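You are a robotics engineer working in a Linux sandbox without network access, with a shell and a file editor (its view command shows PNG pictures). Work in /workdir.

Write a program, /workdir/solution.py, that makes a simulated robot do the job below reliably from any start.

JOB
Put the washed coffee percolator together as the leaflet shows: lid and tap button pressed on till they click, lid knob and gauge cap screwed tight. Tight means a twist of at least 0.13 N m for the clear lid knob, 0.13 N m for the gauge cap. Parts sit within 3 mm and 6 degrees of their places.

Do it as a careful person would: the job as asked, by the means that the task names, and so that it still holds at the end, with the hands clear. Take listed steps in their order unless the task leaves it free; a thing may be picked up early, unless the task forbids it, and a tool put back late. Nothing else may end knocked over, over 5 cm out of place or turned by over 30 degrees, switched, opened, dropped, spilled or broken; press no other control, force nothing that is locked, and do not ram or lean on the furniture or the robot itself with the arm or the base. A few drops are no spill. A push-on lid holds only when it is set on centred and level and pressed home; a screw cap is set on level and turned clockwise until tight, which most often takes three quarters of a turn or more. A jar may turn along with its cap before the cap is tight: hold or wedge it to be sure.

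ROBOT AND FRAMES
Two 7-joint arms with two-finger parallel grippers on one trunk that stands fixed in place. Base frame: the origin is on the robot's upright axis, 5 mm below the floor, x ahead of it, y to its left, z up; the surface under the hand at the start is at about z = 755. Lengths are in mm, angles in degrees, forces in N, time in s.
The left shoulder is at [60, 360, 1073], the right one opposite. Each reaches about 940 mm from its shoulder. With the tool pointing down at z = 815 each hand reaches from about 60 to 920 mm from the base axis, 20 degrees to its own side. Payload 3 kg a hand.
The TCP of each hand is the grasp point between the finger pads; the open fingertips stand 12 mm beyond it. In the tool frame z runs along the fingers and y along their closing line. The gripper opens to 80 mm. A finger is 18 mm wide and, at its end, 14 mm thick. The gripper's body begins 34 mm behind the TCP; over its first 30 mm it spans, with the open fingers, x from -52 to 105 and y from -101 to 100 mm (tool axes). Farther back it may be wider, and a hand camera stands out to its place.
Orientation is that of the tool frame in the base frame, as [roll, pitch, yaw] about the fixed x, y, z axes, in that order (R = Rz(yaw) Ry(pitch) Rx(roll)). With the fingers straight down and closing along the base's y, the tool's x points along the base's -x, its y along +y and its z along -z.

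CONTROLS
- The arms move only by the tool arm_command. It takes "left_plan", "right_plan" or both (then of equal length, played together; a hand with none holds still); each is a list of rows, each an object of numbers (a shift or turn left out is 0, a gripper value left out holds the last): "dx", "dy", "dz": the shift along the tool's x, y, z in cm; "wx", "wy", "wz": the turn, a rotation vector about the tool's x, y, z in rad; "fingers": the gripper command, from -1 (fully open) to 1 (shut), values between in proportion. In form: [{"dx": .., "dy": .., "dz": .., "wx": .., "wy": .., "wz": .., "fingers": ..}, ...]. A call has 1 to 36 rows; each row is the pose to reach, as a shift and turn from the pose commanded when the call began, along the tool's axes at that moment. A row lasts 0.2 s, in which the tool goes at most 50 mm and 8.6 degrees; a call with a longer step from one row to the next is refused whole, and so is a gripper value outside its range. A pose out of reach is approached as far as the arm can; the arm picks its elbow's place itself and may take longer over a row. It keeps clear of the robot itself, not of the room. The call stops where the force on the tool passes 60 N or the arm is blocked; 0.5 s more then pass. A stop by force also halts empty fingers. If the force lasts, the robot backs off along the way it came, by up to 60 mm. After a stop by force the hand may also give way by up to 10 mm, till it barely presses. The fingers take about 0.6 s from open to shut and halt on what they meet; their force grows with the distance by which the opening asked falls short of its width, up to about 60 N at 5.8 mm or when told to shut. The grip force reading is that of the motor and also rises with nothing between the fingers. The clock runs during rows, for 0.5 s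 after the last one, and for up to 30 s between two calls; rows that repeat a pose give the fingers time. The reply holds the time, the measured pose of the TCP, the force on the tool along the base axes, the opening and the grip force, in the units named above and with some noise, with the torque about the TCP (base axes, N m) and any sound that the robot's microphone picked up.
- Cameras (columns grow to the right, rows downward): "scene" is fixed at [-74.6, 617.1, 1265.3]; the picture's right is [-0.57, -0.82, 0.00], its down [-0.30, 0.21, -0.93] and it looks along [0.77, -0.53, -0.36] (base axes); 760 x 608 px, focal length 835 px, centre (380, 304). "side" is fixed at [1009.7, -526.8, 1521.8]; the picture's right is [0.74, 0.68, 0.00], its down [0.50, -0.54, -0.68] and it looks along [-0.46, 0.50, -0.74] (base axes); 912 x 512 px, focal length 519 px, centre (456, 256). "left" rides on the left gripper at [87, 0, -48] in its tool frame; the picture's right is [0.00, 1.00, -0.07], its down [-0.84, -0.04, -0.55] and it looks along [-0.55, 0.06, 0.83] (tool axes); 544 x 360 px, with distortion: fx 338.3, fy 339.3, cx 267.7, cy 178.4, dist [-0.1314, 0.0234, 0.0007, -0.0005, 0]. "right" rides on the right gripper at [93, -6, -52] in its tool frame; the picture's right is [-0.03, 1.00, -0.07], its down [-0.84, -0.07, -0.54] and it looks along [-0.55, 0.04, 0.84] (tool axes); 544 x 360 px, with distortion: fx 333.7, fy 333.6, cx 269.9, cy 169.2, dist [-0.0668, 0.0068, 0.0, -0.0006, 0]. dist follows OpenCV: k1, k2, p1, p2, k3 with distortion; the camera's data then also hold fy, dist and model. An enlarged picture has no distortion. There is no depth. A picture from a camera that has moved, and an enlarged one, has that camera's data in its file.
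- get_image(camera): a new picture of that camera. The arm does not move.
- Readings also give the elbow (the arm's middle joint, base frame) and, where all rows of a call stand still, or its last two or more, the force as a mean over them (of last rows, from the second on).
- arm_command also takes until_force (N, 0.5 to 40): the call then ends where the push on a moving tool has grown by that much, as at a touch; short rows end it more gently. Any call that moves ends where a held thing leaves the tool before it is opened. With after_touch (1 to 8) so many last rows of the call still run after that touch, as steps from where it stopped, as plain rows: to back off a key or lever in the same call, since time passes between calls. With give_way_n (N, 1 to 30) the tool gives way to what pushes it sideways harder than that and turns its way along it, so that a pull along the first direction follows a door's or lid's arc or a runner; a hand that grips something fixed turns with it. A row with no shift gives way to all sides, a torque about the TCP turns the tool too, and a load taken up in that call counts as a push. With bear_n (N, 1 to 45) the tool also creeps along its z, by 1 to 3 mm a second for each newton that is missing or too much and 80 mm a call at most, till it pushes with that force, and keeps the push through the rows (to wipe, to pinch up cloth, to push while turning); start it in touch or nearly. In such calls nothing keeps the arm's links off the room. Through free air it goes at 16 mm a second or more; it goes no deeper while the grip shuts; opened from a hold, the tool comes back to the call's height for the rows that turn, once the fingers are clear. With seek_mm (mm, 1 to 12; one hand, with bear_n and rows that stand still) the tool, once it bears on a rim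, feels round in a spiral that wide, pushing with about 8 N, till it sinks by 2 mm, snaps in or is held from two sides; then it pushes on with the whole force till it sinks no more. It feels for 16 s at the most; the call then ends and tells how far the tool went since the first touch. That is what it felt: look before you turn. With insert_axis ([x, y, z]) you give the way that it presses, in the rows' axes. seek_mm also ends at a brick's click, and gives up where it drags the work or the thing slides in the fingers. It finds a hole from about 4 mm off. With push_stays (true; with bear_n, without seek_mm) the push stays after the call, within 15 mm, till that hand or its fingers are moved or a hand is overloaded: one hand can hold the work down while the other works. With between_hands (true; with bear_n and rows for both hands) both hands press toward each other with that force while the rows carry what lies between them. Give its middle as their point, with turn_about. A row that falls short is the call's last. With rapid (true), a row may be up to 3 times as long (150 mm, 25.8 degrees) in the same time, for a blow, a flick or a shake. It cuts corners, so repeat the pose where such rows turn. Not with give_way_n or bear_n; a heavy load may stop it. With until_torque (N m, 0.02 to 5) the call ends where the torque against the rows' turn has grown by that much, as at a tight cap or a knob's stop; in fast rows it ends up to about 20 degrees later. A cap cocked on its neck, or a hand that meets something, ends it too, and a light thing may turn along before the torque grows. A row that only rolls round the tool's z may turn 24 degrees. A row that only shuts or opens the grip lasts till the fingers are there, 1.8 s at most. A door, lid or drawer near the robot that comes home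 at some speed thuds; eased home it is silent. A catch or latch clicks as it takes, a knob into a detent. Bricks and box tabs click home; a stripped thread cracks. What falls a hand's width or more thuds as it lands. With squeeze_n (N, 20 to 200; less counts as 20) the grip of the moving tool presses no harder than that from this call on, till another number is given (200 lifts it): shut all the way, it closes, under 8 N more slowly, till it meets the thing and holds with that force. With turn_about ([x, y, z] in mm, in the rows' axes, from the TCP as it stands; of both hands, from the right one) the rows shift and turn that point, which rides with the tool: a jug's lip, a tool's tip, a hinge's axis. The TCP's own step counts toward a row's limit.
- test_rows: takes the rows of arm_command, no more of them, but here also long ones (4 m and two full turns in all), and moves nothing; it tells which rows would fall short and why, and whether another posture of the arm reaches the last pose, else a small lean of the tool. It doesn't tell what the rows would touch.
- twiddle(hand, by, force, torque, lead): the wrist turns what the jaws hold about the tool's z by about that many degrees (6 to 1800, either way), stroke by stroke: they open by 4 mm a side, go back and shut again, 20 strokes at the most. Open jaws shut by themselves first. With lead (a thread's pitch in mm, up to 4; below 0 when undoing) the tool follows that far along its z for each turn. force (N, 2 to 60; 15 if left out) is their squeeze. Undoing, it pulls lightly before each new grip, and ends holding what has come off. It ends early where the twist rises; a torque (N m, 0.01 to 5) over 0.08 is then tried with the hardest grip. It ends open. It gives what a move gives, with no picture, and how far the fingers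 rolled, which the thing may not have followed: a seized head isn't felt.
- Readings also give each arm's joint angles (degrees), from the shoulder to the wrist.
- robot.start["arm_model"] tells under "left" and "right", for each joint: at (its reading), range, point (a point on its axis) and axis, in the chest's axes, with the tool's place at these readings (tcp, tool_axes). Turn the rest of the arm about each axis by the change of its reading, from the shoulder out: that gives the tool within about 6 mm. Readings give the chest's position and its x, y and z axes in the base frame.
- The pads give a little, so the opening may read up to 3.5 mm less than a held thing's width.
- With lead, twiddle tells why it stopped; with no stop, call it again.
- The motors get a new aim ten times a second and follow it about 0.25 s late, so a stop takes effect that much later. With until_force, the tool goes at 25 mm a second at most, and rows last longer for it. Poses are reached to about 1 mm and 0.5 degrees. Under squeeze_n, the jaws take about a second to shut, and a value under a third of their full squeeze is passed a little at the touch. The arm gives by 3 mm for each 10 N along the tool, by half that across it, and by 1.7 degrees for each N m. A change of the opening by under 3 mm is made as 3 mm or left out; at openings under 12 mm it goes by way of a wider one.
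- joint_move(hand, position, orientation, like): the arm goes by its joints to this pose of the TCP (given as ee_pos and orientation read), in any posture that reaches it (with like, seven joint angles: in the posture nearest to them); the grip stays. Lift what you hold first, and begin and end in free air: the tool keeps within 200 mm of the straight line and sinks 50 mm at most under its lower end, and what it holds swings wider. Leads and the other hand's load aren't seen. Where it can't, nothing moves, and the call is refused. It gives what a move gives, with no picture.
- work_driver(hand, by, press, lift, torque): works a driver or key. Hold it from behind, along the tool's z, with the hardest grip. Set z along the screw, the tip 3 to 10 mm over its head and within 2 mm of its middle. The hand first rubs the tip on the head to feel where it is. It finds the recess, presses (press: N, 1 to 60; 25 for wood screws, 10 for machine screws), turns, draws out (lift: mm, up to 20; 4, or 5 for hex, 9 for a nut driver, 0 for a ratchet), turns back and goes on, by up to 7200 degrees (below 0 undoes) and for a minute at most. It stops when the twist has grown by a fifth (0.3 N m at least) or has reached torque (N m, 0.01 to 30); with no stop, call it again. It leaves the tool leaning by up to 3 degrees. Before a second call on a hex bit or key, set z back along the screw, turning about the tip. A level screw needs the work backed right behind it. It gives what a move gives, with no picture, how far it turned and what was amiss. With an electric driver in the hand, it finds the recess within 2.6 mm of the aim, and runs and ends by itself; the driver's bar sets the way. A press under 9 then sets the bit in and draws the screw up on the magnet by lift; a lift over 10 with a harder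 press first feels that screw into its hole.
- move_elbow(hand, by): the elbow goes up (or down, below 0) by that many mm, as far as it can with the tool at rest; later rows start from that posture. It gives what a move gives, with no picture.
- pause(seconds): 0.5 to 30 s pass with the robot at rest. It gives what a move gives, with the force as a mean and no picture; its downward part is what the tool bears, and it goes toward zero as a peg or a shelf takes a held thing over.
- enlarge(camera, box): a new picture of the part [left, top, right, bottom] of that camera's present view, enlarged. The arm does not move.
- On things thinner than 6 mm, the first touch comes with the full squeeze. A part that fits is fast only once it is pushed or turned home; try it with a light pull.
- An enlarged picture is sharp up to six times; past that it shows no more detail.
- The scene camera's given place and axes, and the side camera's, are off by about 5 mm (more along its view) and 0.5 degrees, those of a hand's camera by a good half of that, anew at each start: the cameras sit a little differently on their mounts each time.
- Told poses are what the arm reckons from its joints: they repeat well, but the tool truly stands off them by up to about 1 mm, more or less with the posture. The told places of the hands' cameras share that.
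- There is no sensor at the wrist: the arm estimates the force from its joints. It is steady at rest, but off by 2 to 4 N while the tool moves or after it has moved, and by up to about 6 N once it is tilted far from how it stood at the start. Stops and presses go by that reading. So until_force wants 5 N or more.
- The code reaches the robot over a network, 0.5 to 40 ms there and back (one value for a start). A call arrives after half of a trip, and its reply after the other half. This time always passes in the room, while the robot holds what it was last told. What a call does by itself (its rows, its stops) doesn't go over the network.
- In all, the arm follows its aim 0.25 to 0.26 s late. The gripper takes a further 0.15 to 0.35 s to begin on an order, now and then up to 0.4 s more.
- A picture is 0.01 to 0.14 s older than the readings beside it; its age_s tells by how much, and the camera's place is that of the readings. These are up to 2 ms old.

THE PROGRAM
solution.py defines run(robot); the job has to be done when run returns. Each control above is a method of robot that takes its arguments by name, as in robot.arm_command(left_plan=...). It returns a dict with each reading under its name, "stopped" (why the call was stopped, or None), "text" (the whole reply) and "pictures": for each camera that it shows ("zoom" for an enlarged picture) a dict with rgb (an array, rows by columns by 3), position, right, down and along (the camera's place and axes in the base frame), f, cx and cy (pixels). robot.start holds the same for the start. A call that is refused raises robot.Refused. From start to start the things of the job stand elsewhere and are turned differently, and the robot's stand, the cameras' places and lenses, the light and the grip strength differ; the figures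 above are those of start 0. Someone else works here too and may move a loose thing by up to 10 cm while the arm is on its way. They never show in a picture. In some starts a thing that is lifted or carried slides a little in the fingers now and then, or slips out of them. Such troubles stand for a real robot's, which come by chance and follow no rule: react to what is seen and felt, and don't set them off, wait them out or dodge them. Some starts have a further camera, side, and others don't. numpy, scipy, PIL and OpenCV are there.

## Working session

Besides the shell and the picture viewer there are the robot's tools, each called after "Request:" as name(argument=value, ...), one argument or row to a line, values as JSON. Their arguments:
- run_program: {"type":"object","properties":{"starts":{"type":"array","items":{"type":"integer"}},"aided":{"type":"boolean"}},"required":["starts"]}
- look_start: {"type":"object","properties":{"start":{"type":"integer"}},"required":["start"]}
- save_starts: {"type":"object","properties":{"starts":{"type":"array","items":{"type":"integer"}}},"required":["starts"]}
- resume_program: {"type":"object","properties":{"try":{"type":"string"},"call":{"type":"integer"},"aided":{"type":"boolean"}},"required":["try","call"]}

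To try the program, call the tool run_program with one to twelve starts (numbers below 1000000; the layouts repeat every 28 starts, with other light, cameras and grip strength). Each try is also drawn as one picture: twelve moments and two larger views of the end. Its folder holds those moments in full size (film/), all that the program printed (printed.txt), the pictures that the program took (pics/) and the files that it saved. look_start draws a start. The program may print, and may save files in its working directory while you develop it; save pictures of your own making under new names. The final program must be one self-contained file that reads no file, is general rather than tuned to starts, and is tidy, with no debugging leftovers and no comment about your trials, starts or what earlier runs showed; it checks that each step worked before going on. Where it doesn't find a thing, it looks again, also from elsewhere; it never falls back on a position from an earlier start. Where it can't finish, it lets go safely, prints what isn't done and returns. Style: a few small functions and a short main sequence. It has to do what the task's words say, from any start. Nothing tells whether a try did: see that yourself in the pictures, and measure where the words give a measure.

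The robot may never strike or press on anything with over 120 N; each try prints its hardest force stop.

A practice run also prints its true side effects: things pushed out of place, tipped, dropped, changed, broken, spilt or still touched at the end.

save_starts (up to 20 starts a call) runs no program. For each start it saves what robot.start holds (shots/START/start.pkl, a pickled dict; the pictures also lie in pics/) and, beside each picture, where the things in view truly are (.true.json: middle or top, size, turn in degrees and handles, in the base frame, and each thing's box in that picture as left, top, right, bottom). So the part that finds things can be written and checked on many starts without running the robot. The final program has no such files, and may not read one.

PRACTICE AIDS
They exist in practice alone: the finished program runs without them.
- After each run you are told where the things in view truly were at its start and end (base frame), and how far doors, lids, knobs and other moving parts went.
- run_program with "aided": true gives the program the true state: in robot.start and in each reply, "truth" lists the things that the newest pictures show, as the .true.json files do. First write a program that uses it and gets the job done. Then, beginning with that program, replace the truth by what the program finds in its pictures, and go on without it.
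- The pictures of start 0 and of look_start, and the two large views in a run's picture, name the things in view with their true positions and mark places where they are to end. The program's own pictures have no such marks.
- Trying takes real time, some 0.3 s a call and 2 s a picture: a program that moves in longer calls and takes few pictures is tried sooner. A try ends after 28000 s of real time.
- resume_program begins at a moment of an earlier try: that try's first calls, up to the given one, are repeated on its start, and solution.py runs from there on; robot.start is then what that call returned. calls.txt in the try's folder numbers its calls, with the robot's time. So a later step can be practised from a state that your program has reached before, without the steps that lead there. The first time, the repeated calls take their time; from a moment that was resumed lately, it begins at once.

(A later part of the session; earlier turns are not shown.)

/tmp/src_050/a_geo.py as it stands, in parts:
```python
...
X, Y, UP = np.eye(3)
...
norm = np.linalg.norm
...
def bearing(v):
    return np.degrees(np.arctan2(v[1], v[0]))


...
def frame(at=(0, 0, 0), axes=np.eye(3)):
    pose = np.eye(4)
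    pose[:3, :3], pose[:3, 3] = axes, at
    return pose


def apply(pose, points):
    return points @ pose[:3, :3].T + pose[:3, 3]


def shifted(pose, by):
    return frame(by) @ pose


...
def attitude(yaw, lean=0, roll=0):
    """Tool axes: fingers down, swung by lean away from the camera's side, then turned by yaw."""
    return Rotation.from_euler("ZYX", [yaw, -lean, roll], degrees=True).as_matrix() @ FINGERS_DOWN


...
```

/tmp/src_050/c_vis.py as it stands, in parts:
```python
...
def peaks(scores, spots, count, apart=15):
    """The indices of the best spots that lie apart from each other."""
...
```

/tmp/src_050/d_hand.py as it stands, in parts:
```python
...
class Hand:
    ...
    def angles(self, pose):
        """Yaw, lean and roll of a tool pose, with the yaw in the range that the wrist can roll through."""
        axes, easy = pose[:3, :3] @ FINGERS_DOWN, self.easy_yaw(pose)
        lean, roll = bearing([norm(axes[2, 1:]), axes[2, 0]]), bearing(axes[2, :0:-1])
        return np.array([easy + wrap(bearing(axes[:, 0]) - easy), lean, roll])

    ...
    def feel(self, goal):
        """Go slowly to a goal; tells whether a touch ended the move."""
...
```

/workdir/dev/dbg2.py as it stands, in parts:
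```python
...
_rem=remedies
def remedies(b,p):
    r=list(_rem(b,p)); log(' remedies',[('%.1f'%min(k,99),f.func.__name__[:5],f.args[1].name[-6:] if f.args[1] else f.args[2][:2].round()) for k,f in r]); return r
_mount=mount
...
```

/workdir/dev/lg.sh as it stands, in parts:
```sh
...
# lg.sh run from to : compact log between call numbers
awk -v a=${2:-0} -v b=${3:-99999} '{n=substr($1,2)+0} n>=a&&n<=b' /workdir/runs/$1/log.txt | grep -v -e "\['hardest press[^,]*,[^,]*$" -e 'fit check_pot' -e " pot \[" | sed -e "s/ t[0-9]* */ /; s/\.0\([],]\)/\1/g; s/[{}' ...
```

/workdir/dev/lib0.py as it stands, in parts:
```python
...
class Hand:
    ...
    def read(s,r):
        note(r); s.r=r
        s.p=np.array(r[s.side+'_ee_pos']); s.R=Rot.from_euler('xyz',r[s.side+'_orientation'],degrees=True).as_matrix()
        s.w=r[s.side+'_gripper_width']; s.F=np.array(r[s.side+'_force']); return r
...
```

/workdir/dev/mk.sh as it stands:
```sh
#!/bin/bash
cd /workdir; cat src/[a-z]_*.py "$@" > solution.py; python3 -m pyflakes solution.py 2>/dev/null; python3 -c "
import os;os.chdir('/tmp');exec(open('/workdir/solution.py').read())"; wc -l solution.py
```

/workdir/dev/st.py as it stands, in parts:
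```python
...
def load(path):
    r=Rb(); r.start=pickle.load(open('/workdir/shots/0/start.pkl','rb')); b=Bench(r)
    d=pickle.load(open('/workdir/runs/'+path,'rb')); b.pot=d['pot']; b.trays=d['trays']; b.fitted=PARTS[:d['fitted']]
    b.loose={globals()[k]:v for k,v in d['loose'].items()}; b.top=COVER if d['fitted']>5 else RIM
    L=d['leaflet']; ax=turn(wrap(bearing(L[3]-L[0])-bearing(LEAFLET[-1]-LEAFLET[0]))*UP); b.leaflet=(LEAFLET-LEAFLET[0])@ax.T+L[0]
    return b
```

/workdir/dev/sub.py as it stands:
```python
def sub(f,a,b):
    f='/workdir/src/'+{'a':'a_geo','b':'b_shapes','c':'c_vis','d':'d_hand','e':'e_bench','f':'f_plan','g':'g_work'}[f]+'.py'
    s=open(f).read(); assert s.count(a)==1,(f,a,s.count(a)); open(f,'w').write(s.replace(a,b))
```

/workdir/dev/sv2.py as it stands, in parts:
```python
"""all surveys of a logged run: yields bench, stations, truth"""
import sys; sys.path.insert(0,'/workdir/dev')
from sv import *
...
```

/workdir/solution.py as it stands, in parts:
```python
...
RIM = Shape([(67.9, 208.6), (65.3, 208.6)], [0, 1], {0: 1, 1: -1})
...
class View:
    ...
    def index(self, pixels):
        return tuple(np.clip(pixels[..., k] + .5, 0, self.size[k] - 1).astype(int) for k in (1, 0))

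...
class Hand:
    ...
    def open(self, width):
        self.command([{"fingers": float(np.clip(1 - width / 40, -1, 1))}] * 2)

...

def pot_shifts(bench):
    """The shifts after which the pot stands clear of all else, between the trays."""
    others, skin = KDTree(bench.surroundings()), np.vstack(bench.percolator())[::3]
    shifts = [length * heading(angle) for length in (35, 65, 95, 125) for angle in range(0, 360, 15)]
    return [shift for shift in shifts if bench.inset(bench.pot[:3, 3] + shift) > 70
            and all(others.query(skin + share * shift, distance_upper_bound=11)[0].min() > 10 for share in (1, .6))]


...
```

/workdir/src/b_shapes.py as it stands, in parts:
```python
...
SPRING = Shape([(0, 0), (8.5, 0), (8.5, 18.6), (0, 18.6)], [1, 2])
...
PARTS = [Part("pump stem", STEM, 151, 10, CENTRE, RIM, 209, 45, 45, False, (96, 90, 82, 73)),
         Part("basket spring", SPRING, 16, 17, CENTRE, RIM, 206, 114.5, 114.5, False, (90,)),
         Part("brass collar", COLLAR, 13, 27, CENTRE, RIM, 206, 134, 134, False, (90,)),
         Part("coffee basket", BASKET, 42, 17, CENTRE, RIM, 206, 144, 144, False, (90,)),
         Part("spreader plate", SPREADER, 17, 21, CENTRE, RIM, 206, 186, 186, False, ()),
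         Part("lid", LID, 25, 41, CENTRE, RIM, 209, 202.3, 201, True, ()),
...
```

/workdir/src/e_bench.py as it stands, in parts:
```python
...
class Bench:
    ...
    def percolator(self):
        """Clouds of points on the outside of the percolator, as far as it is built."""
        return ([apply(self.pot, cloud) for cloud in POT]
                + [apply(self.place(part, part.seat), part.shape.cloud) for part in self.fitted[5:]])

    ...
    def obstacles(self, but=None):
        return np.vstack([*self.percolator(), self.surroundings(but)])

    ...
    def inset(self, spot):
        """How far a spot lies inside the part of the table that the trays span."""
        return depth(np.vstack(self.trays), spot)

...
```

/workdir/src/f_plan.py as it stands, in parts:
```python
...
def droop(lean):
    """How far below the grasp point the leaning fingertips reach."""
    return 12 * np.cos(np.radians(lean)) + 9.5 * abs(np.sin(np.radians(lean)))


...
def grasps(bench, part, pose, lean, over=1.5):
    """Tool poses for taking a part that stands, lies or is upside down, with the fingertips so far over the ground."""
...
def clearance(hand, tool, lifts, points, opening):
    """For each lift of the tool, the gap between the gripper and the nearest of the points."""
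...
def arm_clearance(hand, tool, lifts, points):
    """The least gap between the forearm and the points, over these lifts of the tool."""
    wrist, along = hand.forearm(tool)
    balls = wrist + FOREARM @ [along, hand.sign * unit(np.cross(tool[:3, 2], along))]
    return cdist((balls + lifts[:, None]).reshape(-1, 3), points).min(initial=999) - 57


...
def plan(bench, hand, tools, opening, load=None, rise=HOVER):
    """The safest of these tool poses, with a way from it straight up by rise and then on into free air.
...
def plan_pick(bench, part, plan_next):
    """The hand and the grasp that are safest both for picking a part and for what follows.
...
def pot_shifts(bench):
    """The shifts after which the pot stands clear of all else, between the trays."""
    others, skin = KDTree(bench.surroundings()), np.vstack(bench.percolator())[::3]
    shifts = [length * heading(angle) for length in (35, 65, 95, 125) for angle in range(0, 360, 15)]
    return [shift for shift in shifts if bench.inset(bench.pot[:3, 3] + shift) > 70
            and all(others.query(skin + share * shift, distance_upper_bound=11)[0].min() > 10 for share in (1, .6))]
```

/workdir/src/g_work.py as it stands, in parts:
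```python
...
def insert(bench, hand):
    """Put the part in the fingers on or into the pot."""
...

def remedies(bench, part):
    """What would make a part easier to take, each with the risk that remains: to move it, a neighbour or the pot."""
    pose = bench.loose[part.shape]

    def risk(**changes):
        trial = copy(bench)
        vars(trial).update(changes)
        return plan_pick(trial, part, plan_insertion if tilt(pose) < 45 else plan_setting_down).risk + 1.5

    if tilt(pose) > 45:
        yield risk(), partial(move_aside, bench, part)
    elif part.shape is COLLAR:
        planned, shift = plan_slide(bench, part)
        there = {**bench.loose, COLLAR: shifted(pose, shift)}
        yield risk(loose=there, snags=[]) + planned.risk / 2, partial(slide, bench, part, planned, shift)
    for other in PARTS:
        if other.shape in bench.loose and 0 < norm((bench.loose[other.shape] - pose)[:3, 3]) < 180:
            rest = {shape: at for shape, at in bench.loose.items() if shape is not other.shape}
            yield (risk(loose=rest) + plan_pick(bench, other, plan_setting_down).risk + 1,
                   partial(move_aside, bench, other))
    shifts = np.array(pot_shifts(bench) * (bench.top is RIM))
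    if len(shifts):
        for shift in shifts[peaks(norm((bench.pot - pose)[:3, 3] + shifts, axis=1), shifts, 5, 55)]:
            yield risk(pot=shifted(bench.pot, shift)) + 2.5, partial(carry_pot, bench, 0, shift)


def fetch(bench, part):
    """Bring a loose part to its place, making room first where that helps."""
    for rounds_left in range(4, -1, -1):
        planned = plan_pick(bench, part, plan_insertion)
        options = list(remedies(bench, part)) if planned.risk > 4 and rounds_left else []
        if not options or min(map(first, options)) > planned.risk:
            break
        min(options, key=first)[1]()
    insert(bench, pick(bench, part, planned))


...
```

View /tmp/fv.png

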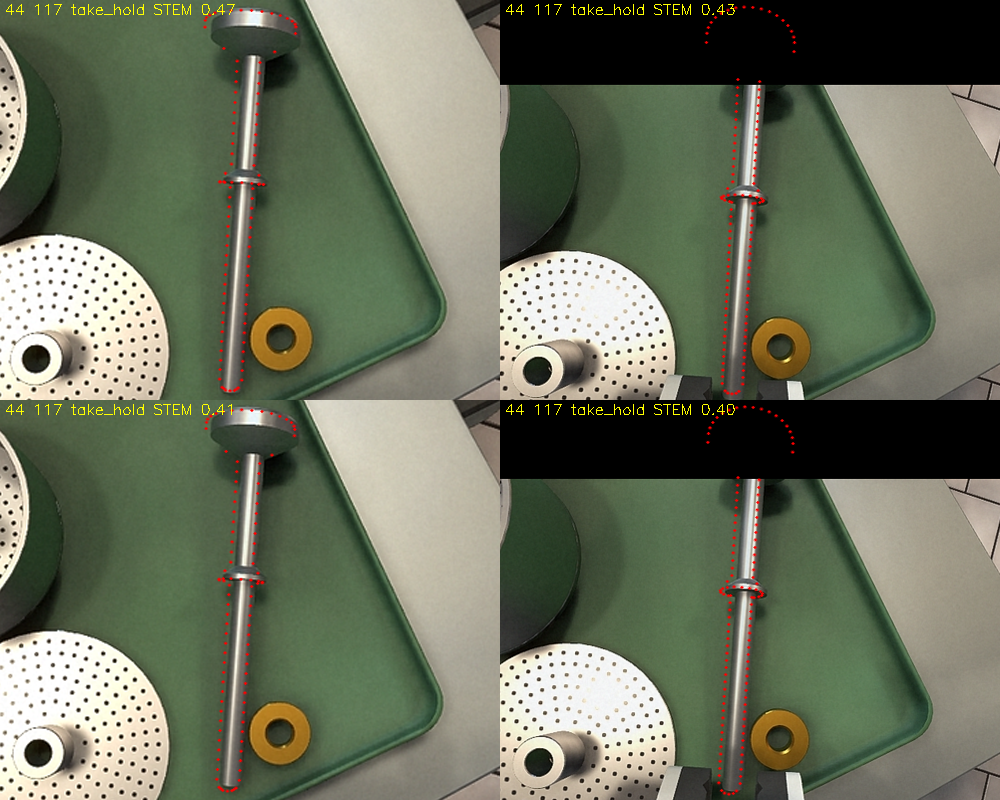

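```bash
cd /workdir && python3 - <<'EOF'
import sys; sys.path.insert(0,'dev')
from sub import sub
sub('d','''        touched = self.feel(goal) and self.feel(goal)
''','''        touched = self.feel(goal) and (self.feel(goal) or self.at[2] > goal[2, 3] + 1)
''')
sub('e','''    """Find the pot from afar."""
''','''    """Find the pot from afar, and the first time also the table's height."""
    heights, unsure = (range(720, 785, 6), 6) if bench.middle is None else (bench.middle[2:], 0)
''')
sub('e','''range(-280, 281, 5), range(720, 785, 6))''','''range(-280, 281, 5), heights)''')
sub('e','''[6, 6, 6])''','''[6, 6, unsure])''')
sub('f','''        point = apply(pose, max(shape.height - 14, .6 * shape.height) * UP)
        point[2] = max(point[2] - 9, apply(pose, shape.cloud)[:, 2].min() + over) + droop(lean)
        return [frame(point, attitude(bearing(pose[:3, 2]) + flip, lean)) for flip in (0, 180)]
''','''        points = apply(pose, np.outer([max(shape.height - 14, .6 * shape.height), .6 * shape.height], UP))
        points[:, 2] = (points[:, 2] - 9).clip(apply(pose, shape.cloud)[:, 2].min() + over) + droop(lean)
        return [frame(point, attitude(bearing(pose[:3, 2]) + flip, lean))
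                for point in points[:1 if lean else 2] for flip in (0, 180)]
''')
EOF
awk '{n=substr($1,2)+0} n>=440&&n<=600' runs/051_start6/log.txt | grep -v "search\|check_pot\|squeeze\|torque" | sed -e "s/ t[0-9]* */ /; s/\.0\([],]\)/\1/g; s/[{}',]//g; s/  */ /g" | cut -c1-125 | head -42
```

```text
#445 fit take_hold CAP [0.78 0.79] d [ 0.28 0.39 -0.42] at [ 654.2 -211.4 770.5] tilt 0.3 true [654 -211 772] tilt 0 z[759 78
#445 fit take_hold CAP [0.78 0.79] d [0.25 0.39 0.08] at [ 654.2 -211.4 770.5] tilt 0.0 true [654 -211 772] tilt 0 z[759 785]
#447 right until_force: 6 [ 654.9 -211.1 780.7] yaw 0 F [-1.8 2 0.6] Tz -0.01 w 39.9 
#453 plan_insertion right risk 0.27 [635.49 -46.19 942.31] [62.1 -0.2 -0.2] up [ 0. 0. 118.]
#459 fit see_load CAP [0.41 0.49] d [ 0.09 -0.27 -0.97] at [635.3 -46.6 966.9] tilt 0.2 true [635 -46 968] tilt 0 z[954 981] 
#459 load [ 0.6 0.54 20.83] swing -1.8 at [634.5 -46.7 967.1] H [0.45 0.45 0.45 0.52 0.39 0.45]
#460 fit see_site GAUGE [0.74] d [-0.41 0.03 0. ] at [635.3 -46. 912.4] tilt 0.0 
#462 right until_force: 6 [636.4 -45.8 947.6] yaw 62 F [-1.3 1.2 -0.1] Tz 0.07 w 25.1 ["stopped in row 7 (right hand): the fo
#464 fit see_site GAUGE [0.22] d [-3.33 -3.7 0. ] at [632.3 -49.7 912.4] tilt 0.0 
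#465 fit see_site GAUGE [0.12] d [-1.36 0.04 0. ] at [634.3 -46. 912.4] tilt 0.0 
#465 !! TROUBLE the place for the gauge cap does not show @ [fetch insert see_site] true [635 -47 966] tilt 9 z[950 981] yaw 
#466 plan_setting_down right risk 0.04 [ 757.18 -139.79 779.5 ] [64.3 -0.2 -0.2] up [ 0. 0. 280.]
#469 right until_force: 6 [ 757.7 -139.3 783.4] yaw 64 F [-0.3 1.4 2.1] Tz 0.05 w 25.1 ["stopped in row 7 (right hand): the f
#475 == gauge cap again
#477 pot [673.28 22.95 752.72] S 0.960 face -160.5 true [673.91 23.34] 755.0 -160.0
#480 fit shows_at CAP [0.19] d [ 2.15 -2.68 0.92] at [632. -62.5 937. ] tilt 0.0 true [757 -142 772] tilt 0 z[759 785] yaw 3.
#483 fit shows_at CAP [0.19] d [ 0.81 0.66 -0.81] at [630.6 -59.2 935.3] tilt 0.0 true [757 -142 772] tilt 0 z[759 785] yaw 3
#485 fit shows_at CAP [0.22] d [-0.1 -0.48 1.26] at [629.7 -60.3 931.4] tilt 0.0 true [757 -142 772] tilt 0 z[759 785] yaw 3.
#488 fit shows_at CAP [0.21] d [-0.72 0.75 0.88] at [629.1 -59.1 931. ] tilt 0.0 true [757 -142 772] tilt 0 z[759 785] yaw 3.
#515 plan_pick right risk 0.36 [ 755.74 -141.39 780.12] [90. 8. 0.] up [ 0. 0. 280.]
#521 fit take_hold CAP [0.77 0.74] d [ 0.29 -0.52 -0.23] at [ 756. -141.9 770.8] tilt 0.6 true [757 -142 772] tilt 0 z[759 78
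#521 fit take_hold CAP [0.75 0.73] d [ 0.32 -0.57 0.34] at [ 756.1 -142. 770.8] tilt 0.0 true [757 -142 772] tilt 0 z[759 785
#523 right until_force: 6 [ 756.4 -141.6 780.6] yaw 90 F [-2.1 1.3 -0.6] Tz 0.11 w 39.1 
#527 plan_insertion right risk 0.32 [629.85 -59.69 942.45] [62.4 8. -0.1] up [ 0. 0. 117.]
#533 fit see_load CAP [0.4 0.46] d [-0.59 -0.08 -1.03] at [629.4 -59.7 966.9] tilt 0.1 true [630 -60 967] tilt 0 z[954 980] y
#533 load [ 3.8 0.08 20.92] swing -8.8 at [628.9 -60.5 966.7] H [0.43 0.53 0.5 0.51 0.49 0.37]
#534 fit see_site GAUGE [0.71] d [-0.05 -0.03 0. ] at [629.8 -59.9 912.4] tilt 0.0 
#536 right until_force: 6 [630.5 -59.1 946.3] yaw 63 F [-0.2 2.3 1.3] Tz 0.18 w 25.1 ["stopped in row 7 (right hand): the for
#542 pot [673.44 23.76 752.72] S 0.960 face -160.0 true [673.91 24.34] 755.0 -160.0
#549 fit take_hold CAP [0.65 0.68] d [-0.75 0.63 -0.05] at [630. -58.8 936.1] tilt 0.5 true [631 -59 938] tilt 0 z[925 951] y
#549 fit take_hold CAP [0.63 0.69] d [-0.74 0.5 -0.04] at [630. -58.9 936.1] tilt 0.0 true [631 -59 938] tilt 0 z[925 951] ya
#551 right until_force: 6 [630.2 -59.6 945.6] yaw 91 F [-2.3 1.8 1.5] Tz 0.28 w 40.3 
#558 left until_force: 6 [653.3 109.8 922.6] yaw -77 F [1.2 1.6 0.9] Tz -0.25 w 74.1 
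#595 right [629.9 -59.3 942.2] yaw 87 F [-2.3 1.1 1.1] Tz 0.22 w 25.1 
#596 right [630. -59.3 942.1] yaw 83 F [-3.3 1 0.3] Tz 0.14 w 25.1 
#597 right [630. -59.4 942.1] yaw 79 F [-2.7 -0.6 -0.6] Tz 0.12 w 25.1 
#598 right [630.1 -59.4 942.1] yaw 75 F [-3.8 1.5 0.2] Tz 0.18 w 25.1 
#599 right [630.1 -59.4 942. ] yaw 71 F [-3.4 1.5 0.6] Tz 0.2 w 25.1 
```

```bash
cd /workdir && cat > /tmp/t7.py <<'EOF'
import sys; sys.path.insert(0,'/workdir/dev')
from sv2 import *
b=load(sorted(glob.glob('/workdir/runs/026_start20/state*.pkl'),key=lambda f:int(f.split('state')[1][:-4]))[1].split('runs/')[1])
im=np.full((760,900,3),255,np.uint8)
P=lambda p:(int(450-(p[1]-b.pot[1,3])*.8),int(760-(p[0]-100)*.8))
for p in b.obstacles(): cv2.circle(im,P(p),1,(int(min(255,max(0,p[2]-750))),0,0),-1)
for s,p in b.loose.items(): cv2.putText(im,[k for k,v in vars(st).items() if v is s][0],P(p[:3,3]),0,.4,(0,0,255))
for x in range(200,1000,100): cv2.putText(im,str(x),(0,P([x,0])[1]),0,.4,(0,128,0))
for y in range(-500,600,100): cv2.putText(im,str(y),(P([0,y])[0],750),0,.4,(0,128,0))
s=cv2.imread('/workdir/runs/026_start20/pics/000_scene.png'); s=cv2.resize(s,(950,760))
cv2.imwrite('/tmp/fv.png',cv2.resize(np.hstack([im,s]),None,fx=.8,fy=.8,interpolation=cv2.INTER_AREA))
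print(b.pot[:3,3],bearing(b.pot[:3,0]),b.loose[SPRING][:3,3],b.leaflet[[0,2,-1]])
EOF
OMP_NUM_THREADS=1 python3 /tmp/t7.py
```

```text
[ 603.6 -139.7  757.7] 160.5 [ 718.6 -142.6  757.5] [[ 742.5 -368.2  892.7]
 [ 742.5 -368.2  908.7]
 [ 967.3   69.2 1236.7]]
```

View /tmp/fv.png

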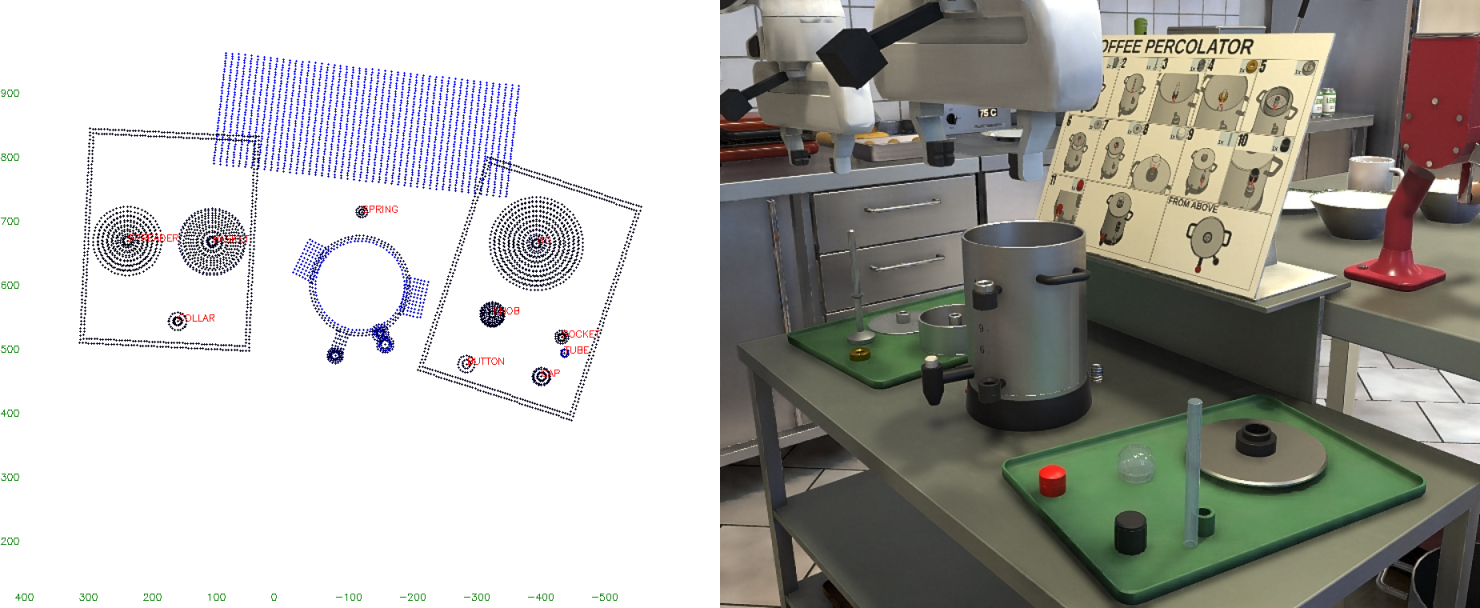

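```bash
cd /workdir && cat > /tmp/t8.py <<'EOF'
import sys,time; sys.path.insert(0,'/workdir/dev')
from sv2 import *
b=load(sorted(glob.glob('/workdir/runs/026_start20/state*.pkl'),key=lambda f:int(f.split('state')[1][:-4]))[1].split('runs/')[1])
part=PARTS[1]; pose=b.loose[SPRING]; out=[]; pot=b.pot
S=pot_shifts(b); print(len(S), b.inset(pot[:3,3])); A=np.array(S); print(A[peaks(norm((b.pot - pose)[:3, 3] + A, axis=1), A, 5, 55)][:,:2].round().tolist())
for s in S:
    if s[0]>10: continue
    b.pot=shifted(pot,s)
    for hand,lean in product(b.hands,(0,12,23,35,45,52,60,66)):
        r,_,way=plan(b,hand,grasps(b,part,pose,lean),26,(SPRING,pose))
        out.append((round(r,1),s[:2].round().tolist(),hand.side,hand.angles(way[0]).round().tolist(),(way[2]-way[0])[:3,3].round().tolist()))
for o in sorted(out)[:12]: print(o)
EOF
OMP_NUM_THREADS=1 python3 /tmp/t8.py
```

```text
29 156.21012009019435
[[-67.0, 67.0], [-65.0, 0.0], [-17.0, 30.0], [-18.0, -30.0], [33.0, 56.0]]
(np.float64(132.8), [-47.0, 82.0], 'right', [60.0, 35.0, 0.0], [-143.0, 0.0, 269.0])
(np.float64(169.2), [-67.0, 67.0], 'right', [-0.0, 12.0, 0.0], [0.0, 0.0, 260.0])
(np.float64(169.6), [-47.0, 82.0], 'right', [-0.0, 12.0, 0.0], [0.0, 0.0, 260.0])
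(np.float64(169.9), [-63.0, -17.0], 'right', [-30.0, 12.0, 0.0], [0.0, 0.0, 260.0])
(np.float64(170.5), [-65.0, 0.0], 'right', [-30.0, 12.0, 0.0], [0.0, 0.0, 260.0])
(np.float64(171.2), [-67.0, 67.0], 'left', [15.0, 23.0, 0.0], [-57.0, 0.0, 260.0])
(np.float64(171.5), [-47.0, 82.0], 'left', [15.0, 23.0, 0.0], [0.0, 0.0, 260.0])
(np.float64(173.1), [-47.0, 82.0], 'right', [15.0, 23.0, 0.0], [0.0, 0.0, 260.0])
(np.float64(173.2), [-67.0, 67.0], 'right', [15.0, 23.0, 0.0], [-57.0, 0.0, 260.0])
(np.float64(179.0), [-46.0, 46.0], 'right', [15.0, 12.0, 0.0], [0.0, 0.0, 260.0])
(np.float64(179.0), [-32.0, 56.0], 'right', [15.0, 12.0, 0.0], [0.0, 0.0, 260.0])
(np.float64(179.4), [-67.0, 67.0], 'left', [-15.0, 12.0, 0.0], [0.0, 0.0, 260.0])
```

```bash
cd /workdir && cat > /tmp/t8.py <<'EOF'
import sys,time; sys.path.insert(0,'/workdir/dev')
from sv2 import *
b=load(sorted(glob.glob('/workdir/runs/026_start20/state*.pkl'),key=lambda f:int(f.split('state')[1][:-4]))[1].split('runs/')[1])
part=PARTS[1]; pose=b.loose[SPRING]; pot=b.pot; G=st.GRIPPER
for name,GG in ('box',G),('oct',np.vstack([G[:4],G[5:],[[(-44,-24,-300),(44,24,-100)],[(-24,-44,-300),(24,44,-100)],[(-36,-36,-300),(36,36,-100)]]])):
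  st.GRIPPER=GG
  for s in (-95,0),(-92,25),(-82,47),(-106,28),(-110,0),(-121,32):
    s=np.r_[s,0]; b.pot=shifted(pot,s); out=[]
    for hand,(lean,over) in product(b.hands,[(l,1.5) for l in(0,4,8,12,16)]+[(0,10.5),(12,10.5)]):
        r,_,way=plan(b,hand,grasps(b,part,pose,lean,over),26,(SPRING,pose))
        pts=b.obstacles(SPRING); lf=np.linspace(0,1,12)[:,None]*(way[2]-way[0])[:3,3]
        out.append((round(float(r),1),hand.side,over,hand.angles(way[0]).round().tolist()[:2],(way[2]-way[0])[:2,3].round().tolist(),[round(float(clearance(hand,way[0],lf,P,26).min())) for P in (b.leaflet,np.vstack(b.percolator()))],round(arm_clearance(hand,way[0],lf[:3],pts))))
    print(name,s[:2],round(b.inset(b.pot[:3,3])),min(out))
EOF
OMP_NUM_THREADS=1 python3 /tmp/t8.py
```

```text
box [-95   0] 62 (68.6, 'right', 10.5, [-30.0, 0.0], [0.0, 0.0], [-8, 25], -13)
box [-92  25] 61 (116.1, 'right', 1.5, [225.0, 4.0], [-138.0, 0.0], [-13, -11], -13)
box [-82  47] 68 (168.9, 'right', 1.5, [-15.0, 12.0], [0.0, 0.0], [4, 8], -39)
box [-106   28] 47 (43.5, 'right', 10.5, [-30.0, 0.0], [0.0, 0.0], [-8, 31], -8)
box [-110    0] 48 (27.6, 'right', 10.5, [-30.0, 0.0], [0.0, 0.0], [-8, 35], 0)
box [-121   32] 32 (26.9, 'right', 10.5, [-30.0, 0.0], [0.0, 0.0], [-8, 43], 6)
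oct [-95   0] 62 (64.9, 'right', 10.5, [-30.0, 0.0], [0.0, 0.0], [-8, 25], -13)
oct [-92  25] 61 (97.2, 'right', 1.5, [225.0, 4.0], [-138.0, 0.0], [-13, -11], -13)
oct [-82  47] 68 (154.3, 'right', 1.5, [225.0, 8.0], [-138.0, 0.0], [-17, -18], -14)
oct [-106   28] 47 (39.8, 'right', 10.5, [-30.0, 0.0], [0.0, 0.0], [-8, 31], -8)
oct [-110    0] 48 (23.9, 'right', 10.5, [-30.0, 0.0], [0.0, 0.0], [-8, 35], 0)
oct [-121   32] 32 (23.2, 'right', 1.5, [-30.0, 0.0], [0.0, 0.0], [-8, 43], 4)
```

```bash
cd /workdir && ls dev; cat dev/rs.sh; for r in 031_start12 032_start12 034_start12 035_start18 036_start18 044_start8; do echo "=== $r"; tac runs/$r/solution.py | sed '/^def /q' | tac | cut -c1-170 | head -24; done
```

```text
cal.pkl
cal0.py
dbg.py
dbg2.py
e1.py
e2.py
e3.py
e4.py
e5.py
e6.py
e7.py
e8.py
e9.py
fv.py
gv.py
leaf.py
lf.py
lg.sh
lib0.py
m.png
m0.png
m1.png
mk.sh
mont.py
mount24.pkl
off.py
plan0.py
prof.py
prof2.py
res.py
rs.sh
sa.py
sp.py
src_v0
st.py
state11.py
sub.py
sv.py
sv2.py
t1.py
t10.py
t11.py
t12.py
t13.py
t2.py
t3.py
t4.py
t5.py
t6.py
t7.py
t8.py
t9.py
tab.py
truth.py
vis0.py
w1.py
w2.py
w3.py
w4.py
where.py
#!/bin/bash
# rs.sh statefile [script]: build a solution that resumes with that state
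cd /workdir; python3 -c "print('STATE=',repr(open('$1','rb').read()))" > /tmp/state.py
cat > /tmp/cont.py <<'F'
def run(robot):
    b=rebuild(Spy(robot),STATE); print(all(persist(b,mount,p) for p in PARTS[len(b.fitted):])); b.park()
F
dev/mk.sh dev/dbg2.py dev/res.py /tmp/state.py ${2:-/tmp/cont.py}
=== 031_start12
def run(robot):
    b=rebuild(Spy(robot),STATE); h,o=b.hands; p0=h.pose.copy()
    def rep(tag): print(tag,h.at,h.reply['left_force'],h.reply['right_force'],h.width,[(t['centre'],t.get('tilt')) for t in robot.get_image(camera='left').get('truth') if
    g=frame([612,250,762],attitude(40,35)); o.shut(40); o.move(shifted(g,np.array([-110,-110,330]))); o.move(shifted(g,30*UP),step=15); o.feel(shifted(g,-10*UP)); o.bear(
    h.shut(200)
    for z in (8,16,24,32,45):
        h.command(h.rows(h.line([shifted(p0,z*UP)],3))); rep(z)
=== 032_start12
def run(robot):
    b=rebuild(Spy(robot),STATE); h,o=b.hands; p0=h.pose.copy()
    def rep(tag): print(tag,h.at,h.reply['left_force'],h.torque,h.reply['right_force'],h.width,[(t['centre'],t.get('yaw')) for t in robot.get_image(camera='left').get('tr
    g=frame([612,250,762],attitude(40,35)); o.shut(40); o.move(shifted(g,np.array([-110,-110,330]))); o.move(shifted(g,30*UP),step=15); o.feel(shifted(g,-10*UP)); o.bear(
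    h.shut(200); c=np.array([743.5,213,0])
    for a in (-20,-40,0):
        h.command(h.rows(h.line([frame(c,turn(a*UP))@frame(-c)@p0],3))); rep(a)
    for z in (4,8,14):
        h.command(h.rows(h.line([shifted(p0,z*heading(-15))],3))); rep(z)
=== 034_start12
def run(robot):
    b=rebuild(Spy(robot),STATE); h,o=b.hands; p0=h.pose.copy()
    def rep(tag): print(tag,h.at,h.reply['left_force'],h.torque,h.reply['right_force'],h.width,[(t['centre'],t.get('tilt')) for t in robot.get_image(camera='left').get('t
    g=frame([612,275,762],attitude(40,35)); o.shut(40); o.move(shifted(g,np.array([-110,-110,330]))); o.move(shifted(g,30*UP),step=15); o.feel(shifted(g,-10*UP)); o.bear(
    h.shut(200)
    for z in (4,8,12,18,26,36):
        h.command(h.rows(h.line([shifted(p0,z*heading(-25))],3))); rep(z)
=== 035_start18
def run(robot):
    b=rebuild(Spy(robot),STATE); h,o=b.hands; p0=h.pose.copy()
    def rep(tag): print(tag,h.at,h.reply['left_force'],h.torque,h.reply['right_force'],h.width,[(t['centre'],t.get('tilt')) for t in robot.get_image(camera='left').get('t
    g=frame([650,150,756],attitude(55,45)); o.shut(40); o.move(shifted(g,np.array([-110,-110,280]))); o.move(shifted(g,30*UP),step=15); o.feel(shifted(g,-10*UP)); o.bear(
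    h.shut(200)
    for z in (8,16,26,36):
        h.command(h.rows(h.line([shifted(p0,z*heading(193))],3))); rep(z)
=== 036_start18
def run(robot):
    b=rebuild(Spy(robot),STATE); h,o=b.hands; p0=h.pose.copy()
    def rep(tag): print(tag,h.at,h.reply['left_force'],h.torque,h.reply['right_force'],h.width,[(t['centre'],t.get('tilt')) for t in robot.get_image(camera='left').get('t
    g=frame([635,115,756],attitude(30,45)); o.shut(40); o.move(shifted(g,np.array([-140,-130,200]))); o.move(shifted(g,30*UP),step=15); o.feel(shifted(g,-10*UP)); o.bear(
    h.shut(200)
    for z in (8,16,26,36):
        h.command(h.rows(h.line([shifted(p0,z*heading(199))],3))); rep(z)
=== 044_start8
def run(robot):
    robot=Spy(robot); b=rebuild(robot,STATE)
    hand=min(b.hands,key=lambda h:h.at[2])
    def test(tag):
        tw=[]
        for by in 3,2,2,2,-3,-2,-2,-2:
            hand.twist(by,3); tw.append(np.sign(by)*hand.torque)
        print(tag,np.round(tw,2),'%.2f'%np.mean(tw))
    test('down')
    hand.move(shifted(hand.pose,6*UP),step=10); test('6')
    hand.move(shifted(hand.pose,14*UP),step=10); test('20')
    hand.move(shifted(hand.pose,-19*UP),step=10); hand.open(hand.width+14); hand.move(shifted(hand.pose,30*UP),step=10); test('air'); test('air')
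```

```bash
cd /workdir && for r in 038 039 040 041 042 043; do echo "=== $r"; tac runs/${r}_start3/solution.py | sed '/^def /q' | tac | grep -v "def rep\|def run\|rebuild\|g=frame" | cut -c1-190 | head -6; cut -c1-150 runs/${r}_start3/printed.txt | tail -3; done; echo; cut -c1-150 runs/036_start18/printed.txt | tail -3;  cut -c1-150 runs/031_start12/printed.txt | tail -3
```

```text
=== 038
    hand=min(b.hands,key=lambda h:norm(h.at-at)); helper=b.other(hand)
    hand.way=[hand.pose,shifted(hand.pose,30*UP),shifted(hand.pose,[-50,0,240])]
    tray=min(b.trays,key=lambda t:norm(t.mean(0)-at))
    mids=(tray+np.roll(tray,1,0))/2; ns=unit(tray.mean(0)-mids); ds=((at-mids)*ns).sum(1); inward=ns[ds.argmin()]
    print('gaps',ds,'inward',inward)
    opts=[]
    print(tag,hand.at,r[hand.side+'_force'],r[hand.side+'_ft_torque'],hand.width,'| H',helper.at,r[helper.side+'_force'],T)
                      ~^^^^^^^^^^^^^^^^^^^^
KeyError: 'left_force'
=== 039
    hand=min(b.hands,key=lambda h:norm(h.at-at)); helper=b.other(hand)
    hand.way=[hand.pose,shifted(hand.pose,30*UP),shifted(hand.pose,[-50,0,240])]
    tray=min(b.trays,key=lambda t:norm(t.mean(0)-at))
    mids=(tray+np.roll(tray,1,0))/2; ns=unit(tray.mean(0)-mids); ds=((at-mids)*ns).sum(1); inward=ns[ds.argmin()]
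    print('gaps',ds,'inward',inward)
    opts=[]
5 [805.31 250.83 776.11] [23.3, 17.1, -8.4] [0.5, 0.03, -0.42] 20.0 None
6 [795.61 236.53 775.61] [-5.7, 3.2, 12.1] [0.03, 0.21, -0.14] 0.0 stopped in row 4 (left hand): the held thing left the tool; the commanded pose is n
end [795.71 236.53 775.71] [-1.7, 1.4, 1.3] [-0.05, 0.07, -0.15] 0.0 | H [646.79 114.07 767.69] [-4.5, -2.4, 43.6] [('spreader ', [805.0, 262.0, 766.0
=== 040
    hand=min(b.hands,key=lambda h:norm(h.at-at))
    def show(tag):
        r=robot.get_image(camera='scene'); T=[(t['name'][:9],t['centre'],t.get('tilt'),t.get('yaw')) for t in r['truth'] if t['name'] in(NM[part.shape],'green parts tray')]
        r=robot.pause(seconds=.5); hand.note(r); print(tag,hand.at,r[hand.side+'_force'],hand.width,r[hand.side+'_grasp_force'],T[:2])
    hand.open(28); hand.move(shifted(hand.pose,40*UP))
    out=heading(85); tip=at+42.5*out; tip[2]=755
3.2
3.2
end [818.11 292.63 770.01] [1.0, 0.2, 1.0] 3.2 57.1 [('spreader ', [817.0, 249.0, 765.0], 5, 144.0), ('green par', [739.0, 178.0, 757.0], 0, -95.0)]
=== 041
    hand=min(b.hands,key=lambda h:norm(h.at-at)); helper=b.other(hand)
    hand.way=[hand.pose,shifted(hand.pose,30*UP),shifted(hand.pose,[-50,0,240])]
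    tray=min(b.trays,key=lambda t:norm(t.mean(0)-at))
    mids=(tray+np.roll(tray,1,0))/2; ns=unit(tray.mean(0)-mids); ds=((at-mids)*ns).sum(1); inward=ns[ds.argmin()]
    print('gaps',ds,'inward',inward)
    opts=[]
5 [807.41 249.13 775.51] [24.2, 25.9, 2.8] 20.0 None
6 [807.51 249.73 774.81] [0.1, 2.2, 2.1] 20.0 stopped in row 3 (right hand): the force on the tool passed its limit at 63 N (the readings are from aft
end [807.01 249.33 775.11] [-2.1, 1.0, 3.2] [-0.08, 0.4, -0.44] 20.0 | H [641.09 108.27 767.69] [2.0, 1.8, 1.2] [('spreader ', [806.0, 250.0, 766.0], 
=== 042
    hand=min(b.hands,key=lambda h:norm(h.at-at)); helper=b.other(hand)
    hand.way=[hand.pose,shifted(hand.pose,30*UP),shifted(hand.pose,[-50,0,240])]
    tray=min(b.trays,key=lambda t:norm(t.mean(0)-at))
    mids=(tray+np.roll(tray,1,0))/2; ns=unit(tray.mean(0)-mids); ds=((at-mids)*ns).sum(1); inward=ns[ds.argmin()]
    print('gaps',ds,'inward',inward)
    opts=[]
held [814.3 252.2 774.4] [5.7, 7.6, 2.6] | H [644.3 112.8 767.8] [-7.7, -3.7, 35.7] rel [-76.5  71.6   9. ] 239.0 5 tray [735.0, 184.0] -95.0
0 [801.4 244.7 775.8] [-0.2, 0.3, -0.6] | H [642.5 110.5 767.9] [1.6, 1.9, 1.7] rel [-75.3  71.7   9. ] 240.0 5 tray [728.0, 171.0] -91.0
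stopped in row 15 (right hand): the force on the tool passed its limit at 75 N (the readings are from after the stop); the commanded pose is now the m
=== 043
    hand=min(b.hands,key=lambda h:h.at[2])
    def test(tag):
        tw=[]
        for by in 3,2,2,2,-3,-2,-2,-2:
            hand.twist(by,3); tw.append(np.sign(by)*hand.torque)
        print(tag,np.round(tw,2),'%.2f'%np.mean(tw))
20 [-0.1  -0.18 -0.15 -0.22  0.16  0.14  0.02 -0.07] -0.05
air [-0.16 -0.06  0.   -0.15  0.2   0.23  0.21  0.25] 0.07
air [-0.16 -0.15 -0.15 -0.07  0.01  0.06  0.05  0.13] -0.04

16 [886.37 203.32 768.19] [14.1, 1.7, -4.5] -0.03 [1.3, 0.9, 46.3] 19.8 [([886.0, 203.0, 759.0], 5), ([755.0, 157.0, 750.0], 0)]
26 [875.77 198.92 768.39] [-0.6, -2.3, 3.0] -0.12 [1.0, 0.4, 45.0] 19.5 [([876.0, 199.0, 759.0], 5), ([746.0, 151.0, 750.0], 0)]
36 [872.77 202.12 768.29] [15.7, -0.9, 0.7] 0.08 [0.8, 0.5, 45.9] 19.5 [([873.0, 202.0, 759.0], 5), ([744.0, 152.0, 750.0], 0)]
24 [741.6  210.83 800.36] [3.2, 4.1, -18.9] [-7.6, -5.9, 41.9] 16.4 [([743.0, 213.0, 786.0], 5), ([753.0, 332.0, 779.0], 8)]
32 [742.1  212.13 808.46] [-3.0, 2.2, -19.9] [-2.7, -2.7, 41.9] 16.4 [([743.0, 214.0, 794.0], 5), ([752.0, 333.0, 787.0], 11)]
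45 [740.5  212.63 827.56] [-10.6, 2.6, -22.0] [7.8, -0.2, 41.6] 16.8 [([742.0, 214.0, 812.0], 9), ([751.0, 334.0, 807.0], 18)]
```

```bash
cd /workdir && python3 - <<'EOF'
import sys; sys.path.insert(0,'dev')
from sub import sub
sub('f','''leans = (0, 8, 16, 23, 29, 35)''','''leans = (0, 3, 8, 16, 23, 29, 35)''')
sub('f','''bench.inset(bench.pot[:3, 3] + shift) > 70''','''bench.inset(bench.pot[:3, 3] + shift) > 25''')
sub('f','''for length in (35, 65, 95, 125) for angle in range(0, 360, 15)]''','''for length in range(35, 145, 15) for angle in range(0, 360, 10)]''')
sub('g','''            yield risk(pot=shifted(bench.pot, shift)) + 2.5, partial(carry_pot, bench, 0, shift)''','''            pot = shifted(bench.pot, shift)
            yield risk(pot=pot) + (2.5 if bench.inset(pot[:3, 3]) > 70 else 12), partial(carry_pot, bench, 0, shift)''')
EOF
cat > /tmp/t8.py <<'EOF'
import sys,time; sys.path.insert(0,'/workdir/dev')
from sv2 import *
b=load(sorted(glob.glob('/workdir/runs/026_start20/state*.pkl'),key=lambda f:int(f.split('state')[1][:-4]))[1].split('runs/')[1])
part=PARTS[1]; pose=b.loose[SPRING]
for k in range(3):
    t=time.time(); p=plan_pick(b,part,plan_insertion); way=p.way; hand=p.hand; lf=np.linspace(0,1,12)[:,None]*(way[2]-way[0])[:3,3]
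    print(b.pot[:2,3],round(b.inset(b.pot[:3,3])),round(p.risk,1),hand.side,hand.angles(way[0]),[round(float(clearance(hand,way[0],lf,P,26).min())) for P in (b.leaflet,np.vstack(b.percolator()))],round(arm_clearance(hand,way[0],lf[:3],b.obstacles(SPRING))))
    R=sorted(remedies(b,part),key=first); print([(round(float(r)),f.args[-1][:2].round().tolist() if f.func is carry_pot else f.args[1].name) for r,f in R],'%.0fs'%(time.time()-t))
    if R[0][0]>p.risk: break
    b.pot=shifted(b.pot,R[0][1].args[2])
EOF
OMP_NUM_THREADS=1 python3 /tmp/t8.py
```

```text
[ 603.6 -139.7] 156 325.3 right [165.   3.   0.] [-22, -6] -35
[(16, [-121.0, 70.0]), (21, [-125.0, 0.0]), (138, [-47.0, 82.0]), (174, [-75.0, 27.0]), (187, [-43.0, -25.0])] 71s
[482.3 -69.7] 26 2.9 right [-15.  29.   0.] [15, 15] 2
[(34, [-0.0, -35.0]), (43, [33.0, 12.0]), (174, [48.0, -82.0]), (187, [75.0, -27.0]), (250, [125.0, 0.0])] 67s
```

```bash
cd /workdir && python3 - <<'EOF'
import sys; sys.path.insert(0,'dev')
from sub import sub
sub('f','''def pot_shifts(bench):
    """The shifts after which the pot stands clear of all else, between the trays."""''','''def pot_shifts(bench, margin=70):
    """The shifts after which the pot stands clear of all else, and by that margin between the trays."""''')
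sub('f','''+ shift) > 25''','''+ shift) > margin''')
s=open('src/g_work.py').read()
a=s.index('    shifts = np.array(pot_shifts(bench) *'); b=s.index('\n\ndef fetch')
s=s[:a]+'''    for margin, bother in (70, 2.5), (22, 12):
        shifts = np.array(pot_shifts(bench, margin))
        if bench.top is RIM and len(shifts) and bother < present:
            for shift in shifts[peaks(norm((bench.pot - pose)[:3, 3] + shifts, axis=1), shifts, 5, 55)]:
                yield risk(pot=shifted(bench.pot, shift)) + bother, partial(carry_pot, bench, 0, shift)
'''+s[b:]
s=s.replace('def remedies(bench, part):','def remedies(bench, part, present):').replace('remedies(bench, part))','remedies(bench, part, planned.risk))')
s=s.replace('''"""What would make a part easier to take, each with the risk that remains: to move it, a neighbour or the pot."""''','''"""What may lessen the present risk of taking a part, with the risk that remains: to move it, a neighbour or the pot."""''')
open('src/g_work.py','w').write(s)
s=open('dev/dbg2.py').read().replace('def remedies(b,p):','def remedies(b,p,k):').replace('_rem(b,p)','_rem(b,p,k)').replace("f.args[2][:2].round())","f.args[2][:2].round().tolist())")
open('dev/dbg2.py','w').write(s)
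EOF
dev/mk.sh dev/dbg2.py && python3 -m py_compile solution.py
```

```text
1485 solution.py
```

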